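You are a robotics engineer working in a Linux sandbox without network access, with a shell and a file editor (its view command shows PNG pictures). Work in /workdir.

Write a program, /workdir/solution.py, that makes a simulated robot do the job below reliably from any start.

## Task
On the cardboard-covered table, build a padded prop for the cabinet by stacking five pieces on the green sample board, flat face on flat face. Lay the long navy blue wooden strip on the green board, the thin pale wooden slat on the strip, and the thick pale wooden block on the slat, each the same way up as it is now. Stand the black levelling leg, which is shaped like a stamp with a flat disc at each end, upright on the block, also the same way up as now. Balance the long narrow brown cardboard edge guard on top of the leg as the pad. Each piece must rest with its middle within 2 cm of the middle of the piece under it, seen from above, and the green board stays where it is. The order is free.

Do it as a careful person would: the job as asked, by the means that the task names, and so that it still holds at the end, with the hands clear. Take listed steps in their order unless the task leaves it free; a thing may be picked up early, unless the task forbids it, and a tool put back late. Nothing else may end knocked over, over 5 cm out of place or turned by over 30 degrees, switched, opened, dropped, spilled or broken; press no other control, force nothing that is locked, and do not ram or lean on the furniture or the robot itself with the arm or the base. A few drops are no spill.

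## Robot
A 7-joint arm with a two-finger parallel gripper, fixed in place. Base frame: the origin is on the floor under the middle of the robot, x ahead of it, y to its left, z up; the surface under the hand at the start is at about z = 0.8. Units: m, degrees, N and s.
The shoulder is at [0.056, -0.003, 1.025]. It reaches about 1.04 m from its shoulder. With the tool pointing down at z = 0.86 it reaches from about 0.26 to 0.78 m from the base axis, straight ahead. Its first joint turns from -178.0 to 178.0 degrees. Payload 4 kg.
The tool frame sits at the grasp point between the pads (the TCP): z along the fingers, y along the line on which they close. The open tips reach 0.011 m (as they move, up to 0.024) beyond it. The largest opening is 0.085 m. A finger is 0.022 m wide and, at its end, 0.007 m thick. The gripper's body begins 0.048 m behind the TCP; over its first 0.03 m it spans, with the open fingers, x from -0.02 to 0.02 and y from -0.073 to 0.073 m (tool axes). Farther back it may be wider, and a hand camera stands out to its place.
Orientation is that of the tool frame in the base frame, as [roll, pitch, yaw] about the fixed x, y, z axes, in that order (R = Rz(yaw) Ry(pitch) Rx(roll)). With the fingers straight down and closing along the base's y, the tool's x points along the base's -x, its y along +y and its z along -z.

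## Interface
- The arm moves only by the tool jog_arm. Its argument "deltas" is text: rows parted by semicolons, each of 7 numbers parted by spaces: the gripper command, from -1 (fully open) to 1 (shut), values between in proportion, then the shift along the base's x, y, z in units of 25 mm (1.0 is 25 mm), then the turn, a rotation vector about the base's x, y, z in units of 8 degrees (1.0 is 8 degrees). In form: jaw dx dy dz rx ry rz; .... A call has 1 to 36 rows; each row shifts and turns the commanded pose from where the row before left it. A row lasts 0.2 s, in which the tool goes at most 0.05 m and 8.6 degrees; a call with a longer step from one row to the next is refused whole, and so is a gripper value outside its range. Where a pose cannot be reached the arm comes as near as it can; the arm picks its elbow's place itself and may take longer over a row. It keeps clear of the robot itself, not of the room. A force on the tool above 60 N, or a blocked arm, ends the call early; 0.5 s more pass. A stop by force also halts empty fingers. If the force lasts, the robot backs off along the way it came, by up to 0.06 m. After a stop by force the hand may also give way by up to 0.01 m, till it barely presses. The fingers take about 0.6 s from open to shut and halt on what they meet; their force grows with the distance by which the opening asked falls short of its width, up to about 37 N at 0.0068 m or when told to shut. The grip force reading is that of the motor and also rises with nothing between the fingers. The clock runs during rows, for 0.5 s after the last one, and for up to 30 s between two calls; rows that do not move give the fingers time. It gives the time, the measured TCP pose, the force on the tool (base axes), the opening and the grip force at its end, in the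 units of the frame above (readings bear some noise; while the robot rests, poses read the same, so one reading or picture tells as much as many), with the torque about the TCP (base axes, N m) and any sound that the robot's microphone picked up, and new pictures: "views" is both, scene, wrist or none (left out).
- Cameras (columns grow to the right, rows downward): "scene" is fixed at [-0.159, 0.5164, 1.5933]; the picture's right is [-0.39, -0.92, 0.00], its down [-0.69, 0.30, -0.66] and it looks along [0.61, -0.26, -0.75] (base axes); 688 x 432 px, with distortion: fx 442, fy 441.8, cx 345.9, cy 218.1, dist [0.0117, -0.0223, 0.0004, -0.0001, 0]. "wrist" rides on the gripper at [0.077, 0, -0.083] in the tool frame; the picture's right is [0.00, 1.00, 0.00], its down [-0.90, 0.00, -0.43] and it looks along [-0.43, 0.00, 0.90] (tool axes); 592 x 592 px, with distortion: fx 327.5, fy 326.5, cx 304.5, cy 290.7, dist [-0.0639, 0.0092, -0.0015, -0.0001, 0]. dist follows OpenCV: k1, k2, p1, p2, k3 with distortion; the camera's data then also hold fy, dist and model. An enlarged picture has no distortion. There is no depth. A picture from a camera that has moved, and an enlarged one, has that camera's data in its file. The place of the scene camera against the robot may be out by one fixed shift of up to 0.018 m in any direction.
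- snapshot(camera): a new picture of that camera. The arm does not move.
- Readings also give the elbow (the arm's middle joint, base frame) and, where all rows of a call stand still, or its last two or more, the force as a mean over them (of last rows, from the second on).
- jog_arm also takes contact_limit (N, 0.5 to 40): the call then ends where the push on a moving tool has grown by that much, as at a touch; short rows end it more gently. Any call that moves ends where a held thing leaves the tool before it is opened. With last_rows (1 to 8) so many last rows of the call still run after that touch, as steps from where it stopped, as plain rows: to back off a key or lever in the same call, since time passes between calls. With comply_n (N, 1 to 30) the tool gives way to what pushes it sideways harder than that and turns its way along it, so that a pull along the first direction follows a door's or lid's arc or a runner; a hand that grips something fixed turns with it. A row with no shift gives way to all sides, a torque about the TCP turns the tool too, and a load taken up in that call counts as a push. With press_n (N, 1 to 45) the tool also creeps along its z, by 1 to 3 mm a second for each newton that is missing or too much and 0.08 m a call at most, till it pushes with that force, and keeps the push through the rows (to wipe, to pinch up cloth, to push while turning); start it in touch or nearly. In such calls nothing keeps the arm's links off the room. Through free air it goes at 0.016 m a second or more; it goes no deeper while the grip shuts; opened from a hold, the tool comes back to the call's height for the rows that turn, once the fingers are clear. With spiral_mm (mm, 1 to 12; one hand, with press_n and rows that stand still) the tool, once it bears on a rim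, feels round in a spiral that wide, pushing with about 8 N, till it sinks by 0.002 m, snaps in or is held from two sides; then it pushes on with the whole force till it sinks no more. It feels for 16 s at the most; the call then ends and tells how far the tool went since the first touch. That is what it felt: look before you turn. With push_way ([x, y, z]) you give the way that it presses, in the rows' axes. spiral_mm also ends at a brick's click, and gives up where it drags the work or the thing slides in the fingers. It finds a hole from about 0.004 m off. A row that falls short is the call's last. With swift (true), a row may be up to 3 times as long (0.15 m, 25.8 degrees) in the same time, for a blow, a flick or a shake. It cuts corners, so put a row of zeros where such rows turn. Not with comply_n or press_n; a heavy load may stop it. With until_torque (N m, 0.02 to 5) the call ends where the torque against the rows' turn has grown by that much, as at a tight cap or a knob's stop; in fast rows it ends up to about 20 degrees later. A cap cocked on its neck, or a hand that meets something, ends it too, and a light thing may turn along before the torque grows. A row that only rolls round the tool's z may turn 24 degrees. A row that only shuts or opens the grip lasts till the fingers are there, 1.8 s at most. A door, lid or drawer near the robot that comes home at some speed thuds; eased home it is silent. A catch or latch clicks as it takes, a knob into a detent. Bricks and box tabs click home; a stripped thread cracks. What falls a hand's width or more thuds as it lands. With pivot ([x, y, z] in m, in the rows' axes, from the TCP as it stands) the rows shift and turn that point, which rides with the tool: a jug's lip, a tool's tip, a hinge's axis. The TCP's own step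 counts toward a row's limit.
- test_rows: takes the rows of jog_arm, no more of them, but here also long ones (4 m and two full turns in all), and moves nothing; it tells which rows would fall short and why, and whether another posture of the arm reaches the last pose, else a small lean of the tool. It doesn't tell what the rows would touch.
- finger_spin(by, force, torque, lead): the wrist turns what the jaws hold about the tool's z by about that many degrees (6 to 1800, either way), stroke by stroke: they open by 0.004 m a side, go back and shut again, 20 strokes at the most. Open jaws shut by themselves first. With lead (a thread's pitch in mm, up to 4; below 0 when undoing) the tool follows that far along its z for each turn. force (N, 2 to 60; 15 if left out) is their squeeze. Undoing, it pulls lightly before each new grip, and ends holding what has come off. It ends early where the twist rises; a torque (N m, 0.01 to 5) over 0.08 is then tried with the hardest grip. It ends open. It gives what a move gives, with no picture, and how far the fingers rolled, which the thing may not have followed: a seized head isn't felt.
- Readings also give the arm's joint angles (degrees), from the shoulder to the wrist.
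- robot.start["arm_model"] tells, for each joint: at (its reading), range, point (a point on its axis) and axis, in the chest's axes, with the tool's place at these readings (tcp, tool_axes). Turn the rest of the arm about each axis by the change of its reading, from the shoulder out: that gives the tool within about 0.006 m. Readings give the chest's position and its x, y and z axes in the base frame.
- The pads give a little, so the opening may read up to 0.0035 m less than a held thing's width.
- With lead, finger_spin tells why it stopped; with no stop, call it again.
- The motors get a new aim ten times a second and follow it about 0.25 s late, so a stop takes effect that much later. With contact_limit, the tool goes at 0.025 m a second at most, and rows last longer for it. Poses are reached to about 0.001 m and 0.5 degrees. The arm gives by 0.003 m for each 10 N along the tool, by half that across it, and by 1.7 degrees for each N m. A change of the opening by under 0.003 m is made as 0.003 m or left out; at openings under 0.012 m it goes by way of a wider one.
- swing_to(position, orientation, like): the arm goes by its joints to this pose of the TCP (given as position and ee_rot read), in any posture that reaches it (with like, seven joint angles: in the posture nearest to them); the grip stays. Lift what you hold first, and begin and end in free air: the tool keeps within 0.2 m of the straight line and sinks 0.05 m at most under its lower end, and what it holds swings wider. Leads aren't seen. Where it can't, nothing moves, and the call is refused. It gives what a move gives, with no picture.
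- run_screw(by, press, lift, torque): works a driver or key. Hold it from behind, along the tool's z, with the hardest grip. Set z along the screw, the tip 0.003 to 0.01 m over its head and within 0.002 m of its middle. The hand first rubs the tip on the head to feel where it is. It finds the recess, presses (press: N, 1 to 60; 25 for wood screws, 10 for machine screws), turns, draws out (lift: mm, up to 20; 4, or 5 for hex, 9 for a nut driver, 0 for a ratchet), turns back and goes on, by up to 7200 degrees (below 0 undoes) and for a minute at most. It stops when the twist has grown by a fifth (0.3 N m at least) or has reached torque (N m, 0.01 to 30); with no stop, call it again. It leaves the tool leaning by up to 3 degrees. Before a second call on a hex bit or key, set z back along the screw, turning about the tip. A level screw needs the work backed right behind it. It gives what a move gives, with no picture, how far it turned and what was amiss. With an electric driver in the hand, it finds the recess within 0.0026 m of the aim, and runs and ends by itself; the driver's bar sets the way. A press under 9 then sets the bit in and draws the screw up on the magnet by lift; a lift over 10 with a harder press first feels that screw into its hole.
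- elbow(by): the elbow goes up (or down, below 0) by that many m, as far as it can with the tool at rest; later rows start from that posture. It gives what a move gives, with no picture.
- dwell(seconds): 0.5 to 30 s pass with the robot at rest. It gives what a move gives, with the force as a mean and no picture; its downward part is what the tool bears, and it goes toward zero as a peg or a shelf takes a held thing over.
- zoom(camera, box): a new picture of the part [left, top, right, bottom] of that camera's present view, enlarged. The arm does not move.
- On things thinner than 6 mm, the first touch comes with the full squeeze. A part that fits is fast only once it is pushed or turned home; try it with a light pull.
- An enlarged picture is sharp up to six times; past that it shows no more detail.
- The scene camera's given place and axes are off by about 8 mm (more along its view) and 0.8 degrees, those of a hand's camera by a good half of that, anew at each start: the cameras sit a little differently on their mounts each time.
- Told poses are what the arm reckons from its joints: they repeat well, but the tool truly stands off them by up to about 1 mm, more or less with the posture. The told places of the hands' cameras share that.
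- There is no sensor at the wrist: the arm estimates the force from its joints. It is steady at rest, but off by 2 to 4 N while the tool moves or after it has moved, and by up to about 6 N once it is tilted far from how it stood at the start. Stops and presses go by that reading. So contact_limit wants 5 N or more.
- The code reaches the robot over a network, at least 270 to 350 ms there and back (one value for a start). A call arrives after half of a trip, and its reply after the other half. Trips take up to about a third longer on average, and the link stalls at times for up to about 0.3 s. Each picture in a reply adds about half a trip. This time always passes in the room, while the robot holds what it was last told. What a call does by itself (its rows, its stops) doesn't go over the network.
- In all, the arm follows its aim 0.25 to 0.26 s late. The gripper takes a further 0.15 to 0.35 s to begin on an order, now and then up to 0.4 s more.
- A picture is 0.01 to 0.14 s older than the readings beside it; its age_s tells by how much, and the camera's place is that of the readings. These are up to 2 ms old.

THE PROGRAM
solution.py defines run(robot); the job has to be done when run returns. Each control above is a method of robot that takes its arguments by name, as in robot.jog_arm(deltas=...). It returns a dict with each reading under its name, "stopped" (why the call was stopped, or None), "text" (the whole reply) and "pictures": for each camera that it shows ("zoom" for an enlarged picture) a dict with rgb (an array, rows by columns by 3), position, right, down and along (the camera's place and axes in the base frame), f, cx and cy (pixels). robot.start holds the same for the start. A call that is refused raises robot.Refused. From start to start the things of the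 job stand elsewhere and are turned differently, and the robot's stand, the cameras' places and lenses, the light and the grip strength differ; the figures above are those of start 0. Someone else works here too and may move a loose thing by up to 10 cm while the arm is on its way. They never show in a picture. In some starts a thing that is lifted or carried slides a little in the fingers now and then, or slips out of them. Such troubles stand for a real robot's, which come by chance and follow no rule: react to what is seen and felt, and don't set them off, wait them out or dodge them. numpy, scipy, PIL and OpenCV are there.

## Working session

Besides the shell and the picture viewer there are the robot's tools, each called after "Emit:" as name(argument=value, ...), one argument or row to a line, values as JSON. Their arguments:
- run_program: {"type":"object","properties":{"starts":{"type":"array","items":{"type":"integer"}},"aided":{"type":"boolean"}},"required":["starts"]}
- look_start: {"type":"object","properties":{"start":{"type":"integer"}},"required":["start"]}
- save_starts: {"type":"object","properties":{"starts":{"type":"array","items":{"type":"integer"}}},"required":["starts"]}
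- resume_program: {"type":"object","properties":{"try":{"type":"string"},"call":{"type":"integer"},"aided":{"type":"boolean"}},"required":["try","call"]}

Start 0 reads:
time: 0.0
position: [0.3624, 0.1034, 1.1761]
ee_rot: [180.0, 0.1, -180.0]
ft_force: [0.0, 0.0, 0.0]
wrist_torque: [0.0, 0.0, 0.0]
grip_width: 0.0853
grasp_force: 0.0
joint angles: [-50.0, 16.7, -91.8, 80.1, 17.1, 99.8, 141.2]
elbow: [0.1248, -0.0959, 1.4301]
chest position: [-0.0001, -0.0001, 1.0249]
chest axes: [[1.0, 0.0, 0.0], [0.0, 1.0, 0.0], [0.0, 0.0, 1.0]]
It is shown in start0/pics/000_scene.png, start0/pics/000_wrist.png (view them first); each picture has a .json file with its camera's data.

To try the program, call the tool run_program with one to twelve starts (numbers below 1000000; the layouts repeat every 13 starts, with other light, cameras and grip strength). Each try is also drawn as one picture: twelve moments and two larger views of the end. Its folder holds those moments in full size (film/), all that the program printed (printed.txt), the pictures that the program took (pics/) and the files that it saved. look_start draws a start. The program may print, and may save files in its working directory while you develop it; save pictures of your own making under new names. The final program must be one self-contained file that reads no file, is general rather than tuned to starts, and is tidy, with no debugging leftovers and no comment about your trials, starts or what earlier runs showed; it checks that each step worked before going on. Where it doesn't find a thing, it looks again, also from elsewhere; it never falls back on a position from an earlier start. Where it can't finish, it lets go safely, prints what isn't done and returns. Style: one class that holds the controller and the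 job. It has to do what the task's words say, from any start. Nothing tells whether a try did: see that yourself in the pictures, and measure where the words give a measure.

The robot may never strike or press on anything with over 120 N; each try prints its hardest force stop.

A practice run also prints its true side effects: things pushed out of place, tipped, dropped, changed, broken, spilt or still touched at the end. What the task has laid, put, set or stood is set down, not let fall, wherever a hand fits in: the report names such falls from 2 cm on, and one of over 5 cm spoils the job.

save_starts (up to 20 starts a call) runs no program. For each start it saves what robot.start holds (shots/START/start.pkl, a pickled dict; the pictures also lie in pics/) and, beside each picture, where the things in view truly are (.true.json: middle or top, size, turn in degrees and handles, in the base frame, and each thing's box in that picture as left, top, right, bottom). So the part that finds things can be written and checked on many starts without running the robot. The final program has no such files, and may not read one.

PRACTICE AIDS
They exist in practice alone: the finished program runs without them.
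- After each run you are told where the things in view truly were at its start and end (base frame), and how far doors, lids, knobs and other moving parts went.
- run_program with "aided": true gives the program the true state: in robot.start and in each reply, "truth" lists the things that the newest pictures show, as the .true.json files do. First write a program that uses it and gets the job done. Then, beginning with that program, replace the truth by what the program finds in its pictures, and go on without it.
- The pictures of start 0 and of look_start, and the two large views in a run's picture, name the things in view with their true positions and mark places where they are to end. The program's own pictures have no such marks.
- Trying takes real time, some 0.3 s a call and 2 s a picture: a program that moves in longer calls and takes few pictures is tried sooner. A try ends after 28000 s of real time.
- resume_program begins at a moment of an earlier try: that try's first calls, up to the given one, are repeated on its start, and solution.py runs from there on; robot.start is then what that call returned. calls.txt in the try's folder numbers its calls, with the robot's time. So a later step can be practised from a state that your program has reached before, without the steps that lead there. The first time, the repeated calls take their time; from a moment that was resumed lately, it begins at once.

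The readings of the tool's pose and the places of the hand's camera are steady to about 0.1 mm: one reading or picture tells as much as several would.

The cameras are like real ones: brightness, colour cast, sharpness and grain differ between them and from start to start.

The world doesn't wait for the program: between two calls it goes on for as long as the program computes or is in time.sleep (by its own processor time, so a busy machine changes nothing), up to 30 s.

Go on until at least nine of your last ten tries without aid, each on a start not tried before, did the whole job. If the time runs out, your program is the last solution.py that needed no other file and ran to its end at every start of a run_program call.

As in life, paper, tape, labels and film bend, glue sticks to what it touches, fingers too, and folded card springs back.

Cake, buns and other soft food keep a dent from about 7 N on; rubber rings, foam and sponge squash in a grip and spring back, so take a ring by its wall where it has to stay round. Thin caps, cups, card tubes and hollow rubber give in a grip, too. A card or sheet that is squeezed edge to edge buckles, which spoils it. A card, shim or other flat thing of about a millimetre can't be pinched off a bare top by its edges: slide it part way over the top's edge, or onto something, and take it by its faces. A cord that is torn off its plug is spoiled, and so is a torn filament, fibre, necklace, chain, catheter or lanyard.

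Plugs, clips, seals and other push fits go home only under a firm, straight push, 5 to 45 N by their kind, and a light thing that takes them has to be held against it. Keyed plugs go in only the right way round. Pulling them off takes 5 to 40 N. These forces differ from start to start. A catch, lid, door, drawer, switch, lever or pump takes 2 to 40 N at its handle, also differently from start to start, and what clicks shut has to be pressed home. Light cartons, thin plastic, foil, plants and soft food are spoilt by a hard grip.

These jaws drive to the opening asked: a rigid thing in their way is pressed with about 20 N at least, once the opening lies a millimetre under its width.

```bash
cd /workdir; ls -laR . | head -50; cat start0/pics/*.json; nproc; free -g; python3 -c "import cv2, scipy, numpy, sys; print(cv2.__version__, scipy.__version__, numpy.__version__, sys.version)"; pip list 2>/dev/null
```

```text
.:
total 16
drwxr-xr-x  4 agent agent 4096 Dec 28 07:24 .
drwxr-xr-x 22 root  root  4096 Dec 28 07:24 ..
drwxr-xr-x  2 agent agent 4096 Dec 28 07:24 pics
drwxr-xr-x  3 agent agent 4096 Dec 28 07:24 start0

./pics:
total 8
drwxr-xr-x 2 agent agent 4096 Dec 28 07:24 .
drwxr-xr-x 4 agent agent 4096 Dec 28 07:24 ..

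./start0:
total 12
drwxr-xr-x 3 agent agent 4096 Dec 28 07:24 .
drwxr-xr-x 4 agent agent 4096 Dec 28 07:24 ..
drwxr-xr-x 2 agent agent 4096 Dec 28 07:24 pics

./start0/pics:
total 1004
drwxr-xr-x 2 agent agent   4096 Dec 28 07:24 .
drwxr-xr-x 3 agent agent   4096 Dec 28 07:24 ..
-rw-r--r-- 1 agent agent    278 Jan  1  1970 000_scene.json
-rw-r--r-- 1 agent agent 482112 Jan  1  1970 000_scene.png
-rw-r--r-- 1 agent agent    273 Jan  1  1970 000_wrist.json
-rw-r--r-- 1 agent agent 525142 Jan  1  1970 000_wrist.png
{"position": [-0.159, 0.5164, 1.5933], "right": [-0.3948, -0.9187, 0.0], "down": [-0.6885, 0.2959, -0.6622], "along": [0.6084, -0.2614, -0.7494], "f": 442.0, "cx": 345.9, "cy": 218.1, "fy": 441.8, "dist": [0.0117, -0.0223, 0.0004, -0.0001, 0], "model": "radial", "age_s": 0.054}{"position": [0.2854, 0.1041, 1.2585], "right": [0.0006, 1.0, 0.0005], "down": [0.9019, -0.0007, 0.432], "along": [0.432, 0.0001, -0.9019], "f": 327.5, "cx": 304.5, "cy": 290.7, "fy": 326.5, "dist": [-0.0639, 0.0092, -0.0015, -0.0001, 0], "model": "radial", "age_s": 0.025}2
               total        used        free      shared  buff/cache   available
Mem:               3           0           3           0           0           3
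Swap:              0           0           0
4.12.0 1.16.1 2.3.5 3.13.15 (main, Aug  5 2026, 12:25:43) [GCC 15.3.0]
```

View /workdir/start0/pics/000_scene.png

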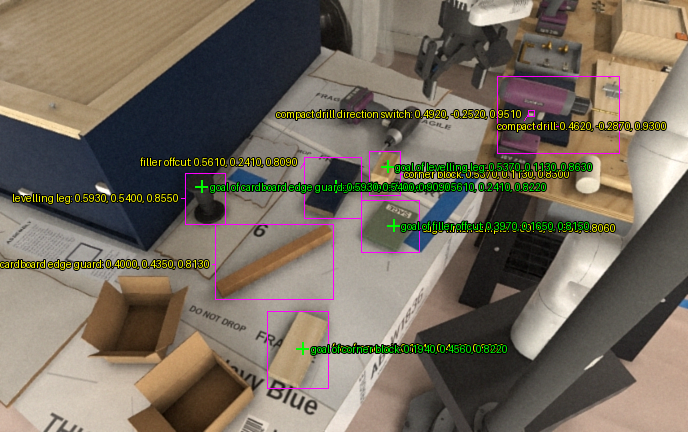

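View /workdir/start0/pics/000_wrist.png

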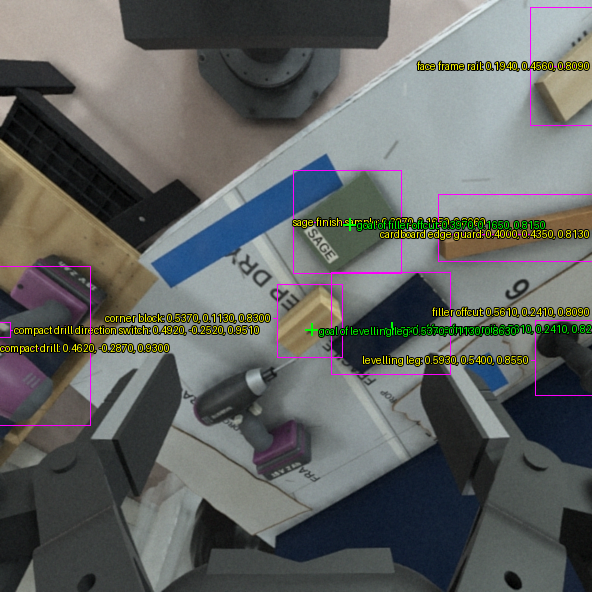

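Emit:
save_starts(
  starts=[0,1,2,3,4,5,6,7,8,9,10,11,12,13,14,15,16,17,18,19],
)

```text
shots/0: start.pkl, pics/000_scene.true.json, pics/000_wrist.true.json
shots/1: start.pkl, pics/000_scene.true.json, pics/000_wrist.true.json
shots/2: start.pkl, pics/000_scene.true.json, pics/000_wrist.true.json
shots/3: start.pkl, pics/000_scene.true.json, pics/000_wrist.true.json
shots/4: start.pkl, pics/000_scene.true.json, pics/000_wrist.true.json
shots/5: start.pkl, pics/000_scene.true.json, pics/000_wrist.true.json
shots/6: start.pkl, pics/000_scene.true.json, pics/000_wrist.true.json
shots/7: start.pkl, pics/000_scene.true.json, pics/000_wrist.true.json
shots/8: start.pkl, pics/000_scene.true.json, pics/000_wrist.true.json
shots/9: start.pkl, pics/000_scene.true.json, pics/000_wrist.true.json
shots/10: start.pkl, pics/000_scene.true.json, pics/000_wrist.true.json
shots/11: start.pkl, pics/000_scene.true.json, pics/000_wrist.true.json
shots/12: start.pkl, pics/000_scene.true.json, pics/000_wrist.true.json
shots/13: start.pkl, pics/000_scene.true.json, pics/000_wrist.true.json
shots/14: start.pkl, pics/000_scene.true.json, pics/000_wrist.true.json
shots/15: start.pkl, pics/000_scene.true.json, pics/000_wrist.true.json
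shots/16: start.pkl, pics/000_scene.true.json, pics/000_wrist.true.json
shots/17: start.pkl, pics/000_scene.true.json, pics/000_wrist.true.json
shots/18: start.pkl, pics/000_scene.true.json, pics/000_wrist.true.json
shots/19: start.pkl, pics/000_scene.true.json, pics/000_wrist.true.json
```

```bash
cd /workdir; ls -R shots/0; cat shots/0/pics/000_scene.true.json; echo; cat shots/0/pics/000_wrist.true.json; python3 -c "
import pickle
d=pickle.load(open('shots/0/start.pkl','rb'))
for k,v in d.items():
    if k=='pictures':
        for c,p in v.items():
            print(c,{a:(b if a!='rgb' else b.shape) for a,b in p.items()})
    else: print(k,repr(v))
"
```

```text
shots/0:
pics
start.pkl

shots/0/pics:
000_scene.json
000_scene.png
000_scene.true.json
000_wrist.json
000_wrist.png
000_wrist.true.json
{"time_s": 0.0, "things": [{"name": "filler offcut", "centre": [0.561, 0.241, 0.809], "size": [0.18, 0.076, 0.019], "yaw": -45.0, "tilt": 0, "foot_top_z": [0.8, 0.819], "box": [304, 157, 361, 218]}, {"name": "sage finish sample", "centre": [0.397, 0.165, 0.806], "size": [0.09, 0.12, 0.012], "yaw": 38.0, "tilt": 0, "foot_top_z": [0.8, 0.812], "box": [361, 200, 419, 252]}, {"name": "face frame rail", "centre": [0.194, 0.456, 0.809], "size": [0.06, 0.019, 0.13], "yaw": 45.0, "tilt": 90, "foot_top_z": [0.8, 0.819], "box": [267, 311, 328, 388]}, {"name": "corner block", "centre": [0.537, 0.113, 0.83], "size": [0.09, 0.044, 0.06], "yaw": -45.0, "tilt": 0, "foot_top_z": [0.8, 0.86], "box": [369, 151, 400, 195]}, {"name": "levelling leg", "centre": [0.593, 0.54, 0.855], "size": [0.072, 0.072, 0.102], "yaw": -126.0, "tilt": 0, "foot_top_z": [0.804, 0.906], "box": [185, 173, 225, 224]}, {"name": "cardboard edge guard", "centre": [0.4, 0.435, 0.813], "size": [0.27, 0.028, 0.026], "yaw":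 -77.0, "tilt": 0, "foot_top_z": [0.8, 0.826], "box": [215, 224, 333, 299]}, {"name": "compact drill direction switch", "centre": [0.492, -0.252, 0.951], "handles": [[0.475, -0.235, 0.951]], "moves": "slides", "axis": [0.71, -0.71, 0.0], "now": 0.0, "shut_open": [0.0, 0.008], "box": [528, 110, 534, 116]}, {"name": "compact drill", "centre": [0.462, -0.287, 0.93], "size": [0.268, 0.06, 0.17], "yaw": -135.0, "tilt": 180, "foot_top_z": [0.845, 1.015], "box": [497, 76, 619, 153]}]}
{"time_s": 0.0, "things": [{"name": "filler offcut", "centre": [0.561, 0.241, 0.809], "size": [0.18, 0.076, 0.019], "yaw": -45.0, "tilt": 0, "foot_top_z": [0.8, 0.819], "box": [331, 272, 450, 374]}, {"name": "sage finish sample", "centre": [0.397, 0.165, 0.806], "size": [0.09, 0.12, 0.012], "yaw": 38.0, "tilt": 0, "foot_top_z": [0.8, 0.812], "box": [293, 170, 401, 273]}, {"name": "face frame rail", "centre": [0.194, 0.456, 0.809], "size": [0.06, 0.019, 0.13], "yaw": 45.0, "tilt": 90, "foot_top_z": [0.8, 0.819], "box": [530, 7, 619, 125]}, {"name": "corner block", "centre": [0.537, 0.113, 0.83], "size": [0.09, 0.044, 0.06], "yaw": -45.0, "tilt": 0, "foot_top_z": [0.8, 0.86], "box": [277, 284, 342, 357]}, {"name": "levelling leg", "centre": [0.593, 0.54, 0.855], "size": [0.072, 0.072, 0.102], "yaw": -126.0, "tilt": 0, "foot_top_z": [0.804, 0.906], "box": [535, 320, 622, 395]}, {"name": "cardboard edge guard", "centre": [0.4, 0.435, 0.813], "size": [0.27, 0.028, 0.026], "yaw": -77.0, "tilt": 0, "foot_top_z": [0.8, 0.826], "box": [438, 194, 622, 261]}, {"name": "compact drill direction switch", "centre": [0.492, -0.252, 0.951], "handles": [[0.475, -0.235, 0.951]], "moves": "slides", "axis": [0.71, -0.71, 0.0], "now": 0.0, "shut_open": [0.0, 0.008], "box": [-8, 322, 10, 337]}, {"name": "compact drill",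 "centre": [0.462, -0.287, 0.93], "size": [0.268, 0.06, 0.17], "yaw": -135.0, "tilt": 180, "foot_top_z": [0.845, 1.015], "box": [-14, 266, 90, 425]}]}stopped None
text 'time: 0.0\nposition: [0.3624, 0.1034, 1.1761]\nee_rot: [180.0, 0.1, -180.0]\nft_force: [0.0, 0.0, 0.0]\nwrist_torque: [0.0, 0.0, 0.0]\ngrip_width: 0.0853\ngrasp_force: 0.0\njoint angles: [-50.0, 16.7, -91.8, 80.1, 17.1, 99.8, 141.2]\nelbow: [0.1248, -0.0959, 1.4301]\nchest position: [-0.0001, -0.0001, 1.0249]\nchest axes: [[1.0, 0.0, 0.0], [0.0, 1.0, 0.0], [0.0, 0.0, 1.0]]'
time 0.0
position [0.3624, 0.1034, 1.1761]
ee_rot [180.0, 0.1, -180.0]
ft_force [0.0, 0.0, 0.0]
wrist_torque [0.0, 0.0, 0.0]
grip_width 0.0853
grasp_force 0.0
joint angles [-50.0, 16.7, -91.8, 80.1, 17.1, 99.8, 141.2]
elbow [0.1248, -0.0959, 1.4301]
chest position [-0.0001, -0.0001, 1.0249]
chest axes [[1.0, 0.0, 0.0], [0.0, 1.0, 0.0], [0.0, 0.0, 1.0]]
scene {'position': array([-0.159 ,  0.5164,  1.5933]), 'right': array([-0.3948, -0.9187,  0.    ]), 'down': array([-0.6885,  0.2959, -0.6622]), 'along': array([ 0.6084, -0.2614, -0.7494]), 'f': 442.0, 'cx': 345.9, 'cy': 218.1, 'fy': 441.8, 'dist': array([ 0.0117, -0.0223,  0.0004, -0.0001,  0.    ]), 'model': 'radial', 'age_s': 0.054, 'rgb': (432, 688, 3)}
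wrist {'position': array([0.2854, 0.1041, 1.2585]), 'right': array([6.e-04, 1.e+00, 5.e-04]), 'down': array([ 9.019e-01, -7.000e-04,  4.320e-01]), 'along': array([ 4.320e-01,  1.000e-04, -9.019e-01]), 'f': 327.5, 'cx': 304.5, 'cy': 290.7, 'fy': 326.5, 'dist': array([-0.0639,  0.0092, -0.0015, -0.0001,  0.    ]), 'model': 'radial', 'age_s': 0.025, 'rgb': (592, 592, 3)}
arm_model {'at': [-49.98, 16.74, -91.76, 80.14, 17.05, 99.82, 141.17], 'range': [[-175.0, 175.0], [-126.0, 126.0], [-175.0, 175.0], [2.0, 145.0], [-175.0, 175.0], [-117.0, 117.0], [-175.0, 175.0]], 'point': [[0.06, 0.0, -0.1284], [0.0559, -0.0035, 0.0], [0.09, -0.054, 0.2015], [0.1249, -0.0958, 0.4048], [0.2807, 0.0374, 0.4426], [0.3619, 0.103, 0.4609], [0.3622, 0.1033, 0.2934]], 'axis': [[0.0, 0.0, 1.0], [0.7658, 0.6431, 0.0], [-0.1852, 0.2206, -0.9576], [-0.639, 0.7133, 0.2879], [-0.7673, -0.6176, -0.1727], [-0.6269, 0.7791, -0.0009], [-0.0023, -0.0007, 1.0]], 'slides': [False, False, False, False, False, False, False], 'tcp': [0.3625, 0.1033, 0.1514], 'tool_axes': [[-1.0, 0.0, -0.0023], [0.0, 1.0, 0.0007], [0.0023, 0.0007, -1.0]]}
```

```bash
cd /workdir; cat > mont.py <<'E'
import sys, cv2, numpy as np
def mont(files, out, cols, scale=1.0):
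    ims=[cv2.imread(f) if isinstance(f,str) else f for f in files]
    ims=[cv2.resize(i,None,fx=scale,fy=scale,interpolation=cv2.INTER_AREA if scale<1 else cv2.INTER_CUBIC) for i in ims]
    h=max(i.shape[0] for i in ims); w=max(i.shape[1] for i in ims)
    rows=(len(ims)+cols-1)//cols
    M=np.zeros((rows*h,cols*w,3),np.uint8)
    for k,i in enumerate(ims):
        M[k//cols*h:k//cols*h+i.shape[0],k%cols*w:k%cols*w+i.shape[1]]=i
    cv2.imwrite(out,M)
if __name__=='__main__':
    mont(sys.argv[4:],sys.argv[1],int(sys.argv[2]),float(sys.argv[3]))
E
mkdir -p v; python3 mont.py v/a.png 2 1 shots/{0,1,2,3,4,5}/pics/000_scene.png; python3 mont.py v/b.png 2 1 shots/{6,7,8,9,10,11,12,13}/pics/000_scene.png
python3 - <<'E'
import json,pickle
for s in range(20):
    d=pickle.load(open(f'shots/{s}/start.pkl','rb'))
    print(s,d['position'],d['ee_rot'],d['joint angles'],d['scene']['position'],d['scene']['rgb'].shape,d['scene']['f'],d['wrist']['f'],d['wrist']['rgb'].shape)
    if s<15:
      T={}
      for c in ('scene','wrist'):
        for t in json.load(open(f'shots/{s}/pics/000_{c}.true.json'))['things']: T[t['name']]=t
      for n,t in T.items():
        if 'size' in t and 'drill' not in n: print('    ',n[:12],t['centre'],t['size'],t['yaw'],t['tilt'],t['foot_top_z'])
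E
```

```text
Traceback (most recent call last):
  File "<stdin>", line 4, in <module>
KeyError: 'scene'
```

View /workdir/v/a.png

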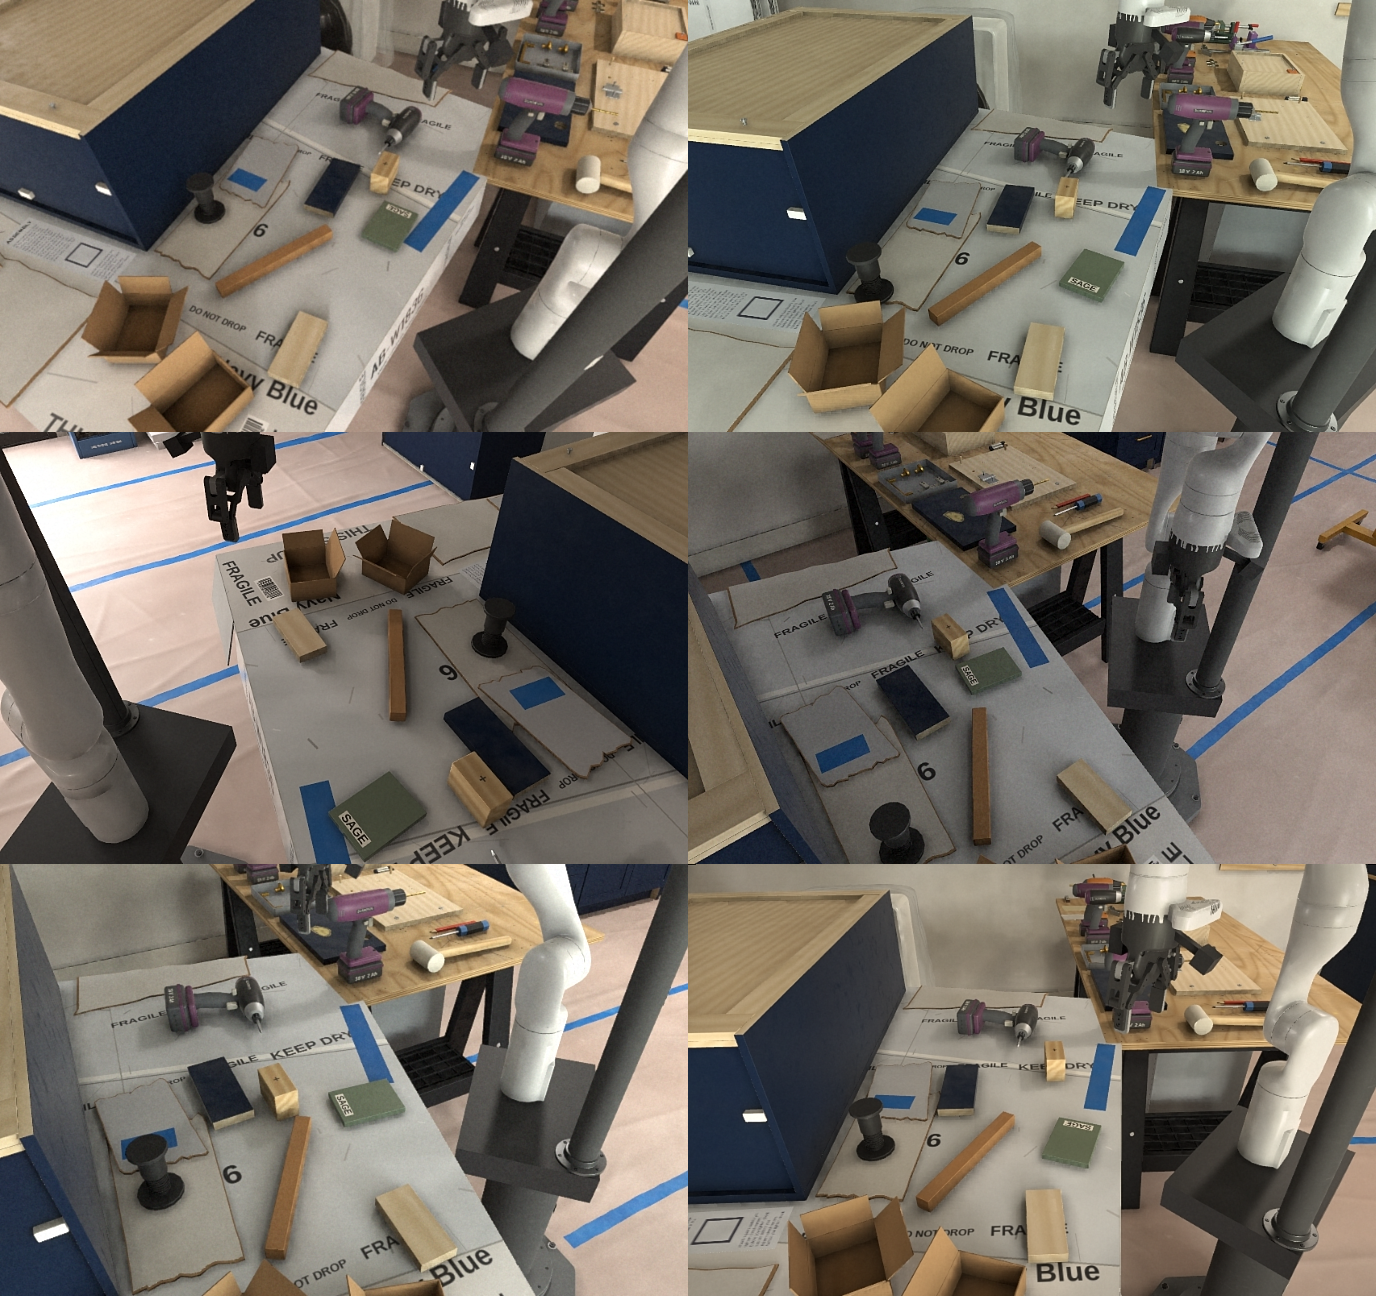

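View /workdir/v/b.png

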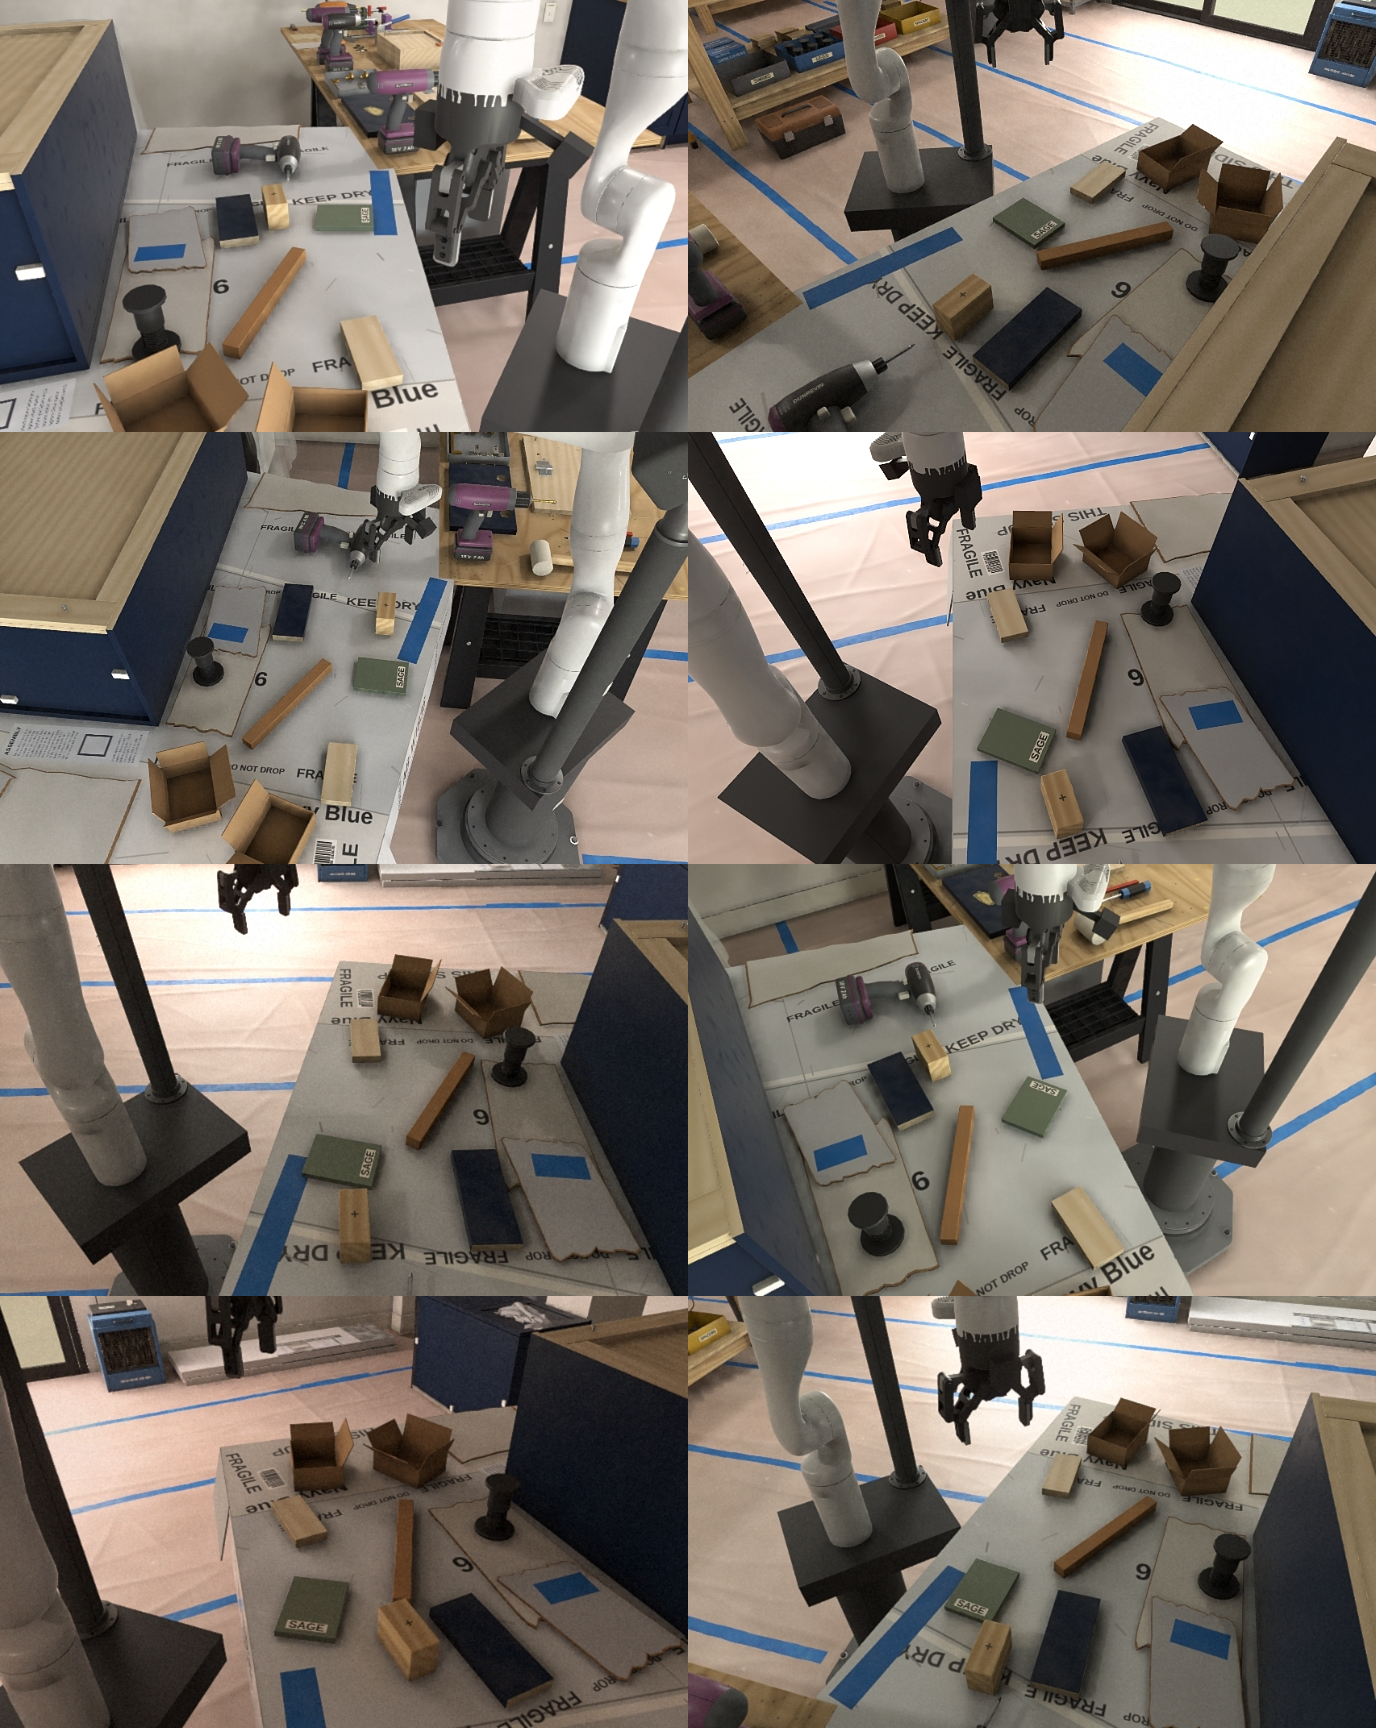

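```bash
cd /workdir; python3 - <<'E'
import json,pickle
for s in range(20):
    d=pickle.load(open(f'shots/{s}/start.pkl','rb'))
    P=d['pictures']
    print(s,d['position'],d['ee_rot'],d['joint angles'],P['scene']['position'],P['scene']['rgb'].shape,P['scene']['f'],P['wrist']['f'],P['wrist']['rgb'].shape, d['arm_model']['point'][1], d['chest position'])
    if s<15:
      T={}
      for c in ('scene','wrist'):
        for t in json.load(open(f'shots/{s}/pics/000_{c}.true.json'))['things']: T[t['name']]=t
      for n,t in T.items():
        if 'size' in t and 'drill' not in n: print('    ',n[:6],t['centre'],t['size'] if s<3 else '',t['yaw'],t['foot_top_z'][0])
E
python3 mont.py v/a.png 4 0.7 shots/{1,2,3,4,5,6,7,8,9,10,11,12}/pics/000_wrist.png
```

```text
0 [0.3624, 0.1034, 1.1761] [180.0, 0.1, -180.0] [-50.0, 16.7, -91.8, 80.1, 17.1, 99.8, 141.2] [-0.159   0.5164  1.5933] (432, 688, 3) 442.0 327.5 (592, 592, 3) [0.0559, -0.0035, 0.0] [-0.0001, -0.0001, 1.0249]
     filler [0.561, 0.241, 0.809] [0.18, 0.076, 0.019] -45.0 0.8
     sage f [0.397, 0.165, 0.806] [0.09, 0.12, 0.012] 38.0 0.8
     face f [0.194, 0.456, 0.809] [0.06, 0.019, 0.13] 45.0 0.8
     corner [0.537, 0.113, 0.83] [0.09, 0.044, 0.06] -45.0 0.8
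     levell [0.593, 0.54, 0.855] [0.072, 0.072, 0.102] -126.0 0.804
     cardbo [0.4, 0.435, 0.813] [0.27, 0.028, 0.026] -77.0 0.8
1 [0.4313, 0.1591, 1.118] [-180.0, 0.0, -179.9] [-5.6, 16.1, -39.6, 78.2, 10.2, 89.3, 147.0] [-0.1546  0.763   1.4226] (432, 688, 3) 457.1 327.5 (592, 592, 3) [0.0595, -0.0054, 0.0] [0.0001, -0.0001, 1.0248]
     filler [0.63, 0.299, 0.809] [0.18, 0.076, 0.019] -45.0 0.8
     sage f [0.344, 0.287, 0.806] [0.09, 0.12, 0.012] -154.0 0.8
     face f [0.23, 0.492, 0.809] [0.06, 0.019, 0.13] 45.0 0.8
     corner [0.57, 0.181, 0.83] [0.09, 0.044, 0.06] -45.0 0.8
     levell [0.53, 0.666, 0.855] [0.072, 0.072, 0.102] -33.0 0.804
     cardbo [0.435, 0.47, 0.813] [0.27, 0.028, 0.026] -77.0 0.8
2 [0.1996, 0.3189, 1.1382] [-180.0, -0.1, -179.9] [65.7, 4.6, -0.4, 84.8, 0.0, 90.7, 114.0] [ 0.5251 -0.2908  1.5711] (432, 688, 3) 527.0 327.5 (592, 592, 3) [0.0649, -0.0022, 0.0] [0.0001, 0.0001, 1.0247]
     filler [0.633, 0.258, 0.809] [0.18, 0.076, 0.019] -45.0 0.8
     sage f [0.472, 0.086, 0.806] [0.09, 0.12, 0.012] -38.0 0.8
     face f [0.23, 0.421, 0.809] [0.06, 0.019, 0.13] 45.0 0.8
     corner [0.613, 0.155, 0.83] [0.09, 0.044, 0.06] -45.0 0.8
     levell [0.604, 0.499, 0.855] [0.072, 0.072, 0.102] 137.0 0.804
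     cardbo [0.435, 0.4, 0.813] [0.27, 0.028, 0.026] -77.0 0.8
     small  [0.196, 0.618, 0.849] [0.159, 0.121, 0.098] -63.0 0.8
3 [0.0968, 0.363, 1.097] [-180.0, 0.0, -180.0] [83.1, 7.2, -1.1, 89.3, 0.2, 83.5, 95.8] [0.2415 0.9637 1.598 ] (432, 688, 3) 487.1 327.5 (592, 592, 3) [0.0653, -0.0006, 0.0] [0.0001, -0.0, 1.0248]
     filler [0.574, 0.362, 0.809]  -45.0 0.8
     sage f [0.436, 0.254, 0.806]  127.0 0.8
     face f [0.194, 0.527, 0.809]  45.0 0.8
     corner [0.537, 0.184, 0.83]  -45.0 0.8
     levell [0.496, 0.662, 0.855]  155.0 0.804
     cardbo [0.399, 0.506, 0.813]  -77.0 0.8
     small  [0.16, 0.724, 0.849]  -63.0 0.8
4 [0.4996, 0.0401, 1.0747] [-180.0, 0.0, -179.9] [-33.2, 30.6, -65.6, 78.1, 27.6, 88.4, 150.2] [0.1366 0.9357 1.4896] (432, 688, 3) 542.9 327.5 (592, 592, 3) [0.0571, -0.0045, 0.0] [-0.0001, 0.0, 1.0247]
     filler [0.614, 0.272, 0.809]  -45.0 0.8
     sage f [0.34, 0.213, 0.806]  128.0 0.8
     face f [0.194, 0.456, 0.809]  45.0 0.8
     corner [0.496, 0.261, 0.83]  -45.0 0.8
     levell [0.587, 0.514, 0.855]  42.0 0.804
     cardbo [0.399, 0.435, 0.813]  -77.0 0.8
     impact [0.711, 0.045, 0.832]  125.0 0.8
     batter [0.825, 0.07, 0.833]  125.0 0.8
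5 [0.2099, 0.3119, 1.1196] [180.0, 0.0, -180.0] [63.5, 4.4, -0.7, 88.4, 0.1, 87.2, 115.8] [-0.1039  0.8722  1.4204] (432, 688, 3) 474.9 327.5 (592, 592, 3) [0.0648, -0.0024, 0.0] [0.0, -0.0002, 1.0247]
     filler [0.629, 0.335, 0.809]  -45.0 0.8
     sage f [0.326, 0.302, 0.806]  25.0 0.8
     face f [0.23, 0.492, 0.809]  45.0 0.8
     corner [0.527, 0.123, 0.83]  -45.0 0.8
     levell [0.593, 0.574, 0.855]  151.0 0.804
     cardbo [0.435, 0.47, 0.813]  -77.0 0.8
6 [0.1931, 0.323, 1.114] [180.0, 0.0, -179.9] [67.2, 4.8, -0.2, 88.9, 0.0, 86.2, 112.7] [0.0714 0.7604 1.4089] (432, 688, 3) 540.6 327.5 (592, 592, 3) [0.065, -0.0021, 0.0] [-0.0, 0.0001, 1.0248]
     filler [0.76, 0.053, 0.809]  -45.0 0.8
     sage f [0.571, -0.074, 0.806]  -60.0 0.8
     face f [0.336, 0.244, 0.809]  45.0 0.8
     corner [0.7, -0.004, 0.83]  -45.0 0.8
     levell [0.618, 0.4, 0.855]  179.0 0.804
     cardbo [0.541, 0.223, 0.813]  -77.0 0.8
     small  [0.471, 0.491, 0.847]  -23.0 0.8
7 [0.2393, 0.2907, 1.1208] [179.9, 0.2, -179.9] [57.2, 3.7, -1.1, 89.0, 0.2, 87.2, 121.8] [1.0441 0.2709 1.4719] (432, 688, 3) 483.9 327.5 (592, 592, 3) [0.0645, -0.0029, 0.0] [0.0, -0.0, 1.0248]
     filler [0.588, 0.276, 0.809]  -45.0 0.8
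     sage f [0.312, 0.292, 0.806]  132.0 0.8
     face f [0.194, 0.456, 0.809]  45.0 0.8
     corner [0.538, 0.172, 0.83]  -45.0 0.8
     levell [0.511, 0.593, 0.855]  -19.0 0.804
     cardbo [0.399, 0.435, 0.813]  -77.0 0.8
8 [0.3893, 0.2317, 1.1167] [180.0, 0.0, -179.9] [27.2, 12.6, -10.1, 79.4, 2.2, 88.2, 142.9] [-0.2532  0.8664  1.8931] (432, 688, 3) 578.8 327.5 (592, 592, 3) [0.0625, -0.0048, 0.0] [-0.0001, -0.0, 1.0248]
     filler [0.619, 0.336, 0.809]  -45.0 0.8
     sage f [0.327, 0.296, 0.806]  -47.0 0.8
     face f [0.194, 0.527, 0.809]  45.0 0.8
     corner [0.453, 0.173, 0.83]  -45.0 0.8
     levell [0.586, 0.603, 0.855]  167.0 0.804
     cardbo [0.399, 0.506, 0.813]  -77.0 0.8
9 [0.1937, 0.3224, 1.1294] [-180.0, 0.1, -179.9] [67.0, 4.8, -0.3, 86.2, 0.1, 89.1, 112.8] [ 0.5769 -0.1227  1.6505] (432, 688, 3) 493.0 327.5 (592, 592, 3) [0.0649, -0.0021, 0.0] [0.0001, 0.0001, 1.0249]
     filler [0.619, 0.265, 0.809]  -45.0 0.8
     sage f [0.359, 0.209, 0.806]  96.0 0.8
     face f [0.194, 0.456, 0.809]  45.0 0.8
     corner [0.486, 0.135, 0.83]  -45.0 0.8
     levell [0.48, 0.616, 0.855]  -164.0 0.804
     cardbo [0.418, 0.393, 0.813]  -77.0 0.8
     small  [0.16, 0.653, 0.849]  -63.0 0.8
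10 [0.1055, 0.3616, 1.1208] [179.9, 0.1, 180.0] [82.4, 6.9, -0.3, 85.4, 0.1, 87.7, 97.3] [ 0.7796 -0.1352  1.5144] (432, 688, 3) 519.6 327.5 (592, 592, 3) [0.0653, -0.0007, 0.0] [0.0001, -0.0001, 1.0248]
     filler [0.605, 0.36, 0.809]  -45.0 0.8
     sage f [0.387, 0.257, 0.806]  120.0 0.8
     face f [0.194, 0.527, 0.809]  45.0 0.8
     corner [0.498, 0.168, 0.83]  -45.0 0.8
     levell [0.479, 0.646, 0.855]  158.0 0.804
     cardbo [0.424, 0.497, 0.813]  -77.0 0.8
11 [0.361, 0.2848, 1.1524] [-180.0, 0.0, -179.9] [43.1, 14.0, -0.1, 70.8, 0.0, 95.3, 136.8] [0.2269 0.8359 1.6381] (432, 688, 3) 510.0 327.5 (592, 592, 3) [0.0637, -0.0039, 0.0] [-0.0, 0.0, 1.025]
     filler [0.654, 0.301, 0.809]  -45.0 0.8
     sage f [0.377, 0.269, 0.806]  -10.0 0.8
     face f [0.23, 0.492, 0.809]  45.0 0.8
     corner [0.617, 0.214, 0.83]  -45.0 0.8
     levell [0.555, 0.592, 0.855]  166.0 0.804
     cardbo [0.473, 0.446, 0.813]  -77.0 0.8
12 [0.212, 0.3104, 1.1694] [-180.0, 0.0, -180.0] [62.4, 4.6, -1.4, 79.1, 0.1, 96.3, 116.2] [ 0.5479 -0.3089  1.4291] (432, 688, 3) 561.1 327.5 (592, 592, 3) [0.0648, -0.0025, 0.0] [0.0001, 0.0001, 1.0247]
     filler [0.563, 0.269, 0.809]  -45.0 0.8
     sage f [0.304, 0.259, 0.806]  10.0 0.8
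     face f [0.194, 0.456, 0.809]  45.0 0.8
     corner [0.457, 0.224, 0.83]  -45.0 0.8
     levell [0.537, 0.555, 0.855]  162.0 0.804
     cardbo [0.399, 0.435, 0.813]  -77.0 0.8
13 [0.3881, 0.2178, 1.132] [-179.9, 0.0, -179.9] [26.2, 11.3, -9.3, 78.1, 1.9, 90.7, 144.8] [ 0.9408 -0.0261  1.533 ] (432, 688, 3) 510.0 327.5 (592, 592, 3) [0.0624, -0.0048, 0.0] [0.0001, -0.0001, 1.0249]
     filler [0.561, 0.241, 0.809]  -45.0 0.8
     sage f [0.397, 0.166, 0.806]  38.0 0.8
     face f [0.194, 0.456, 0.809]  45.0 0.8
     corner [0.537, 0.113, 0.83]  -45.0 0.8
     levell [0.593, 0.54, 0.855]  -126.0 0.804
     cardbo [0.399, 0.435, 0.813]  -77.0 0.8
14 [0.1717, 0.3346, 1.1402] [180.0, -0.1, 179.9] [70.9, 5.3, -0.4, 83.7, 0.0, 91.1, 108.6] [0.0773 0.74   1.6424] (432, 688, 3) 441.9 327.5 (592, 592, 3) [0.0651, -0.0018, 0.0] [0.0001, -0.0, 1.0249]
     filler [0.63, 0.299, 0.809]  -45.0 0.8
     sage f [0.344, 0.287, 0.806]  -154.0 0.8
     face f [0.23, 0.492, 0.809]  45.0 0.8
     corner [0.57, 0.181, 0.83]  -45.0 0.8
     levell [0.53, 0.666, 0.855]  -33.0 0.804
     cardbo [0.435, 0.47, 0.813]  -77.0 0.8
15 [0.4204, 0.0354, 1.1227] [179.9, 0.1, -179.9] [122.9, -29.7, 81.9, 87.1, 29.6, 96.4, 141.5] [-0.0228  0.5499  1.6568] (432, 688, 3) 439.6 327.5 (592, 592, 3) [0.0645, 0.0029, 0.0] [-0.0, -0.0001, 1.0247]
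16 [0.3618, 0.2836, 1.1581] [180.0, 0.0, -179.9] [42.2, 14.0, -1.2, 69.6, 0.3, 96.3, 136.8] [0.0973 0.8072 1.6661] (432, 688, 3) 453.6 327.5 (592, 592, 3) [0.0636, -0.004, 0.0] [0.0, 0.0, 1.0249]
17 [0.3685, 0.0772, 1.1457] [180.0, 0.0, 180.0] [-54.8, 22.7, -98.6, 86.2, 22.6, 96.8, 138.2] [-0.1742  0.53    1.554 ] (432, 688, 3) 468.3 327.5 (592, 592, 3) [0.0556, -0.0031, 0.0] [0.0, -0.0003, 1.0248]
18 [0.0456, 0.4281, 1.1019] [-180.0, -0.1, 179.9] [96.3, 15.7, 6.4, 77.7, -1.8, 86.7, 89.9] [0.9251 0.2456 1.6578] (432, 688, 3) 433.0 327.5 (592, 592, 3) [0.0653, 0.0006, 0.0] [0.0, 0.0, 1.0248]
19 [0.4647, 0.2816, 1.0871] [180.0, 0.0, -180.0] [26.8, 26.0, -13.7, 66.1, 6.0, 88.6, 140.7] [ 0.9784 -0.4452  1.4224] (432, 688, 3) 508.8 327.5 (592, 592, 3) [0.0624, -0.0048, 0.0] [-0.0002, 0.0, 1.0246]
```

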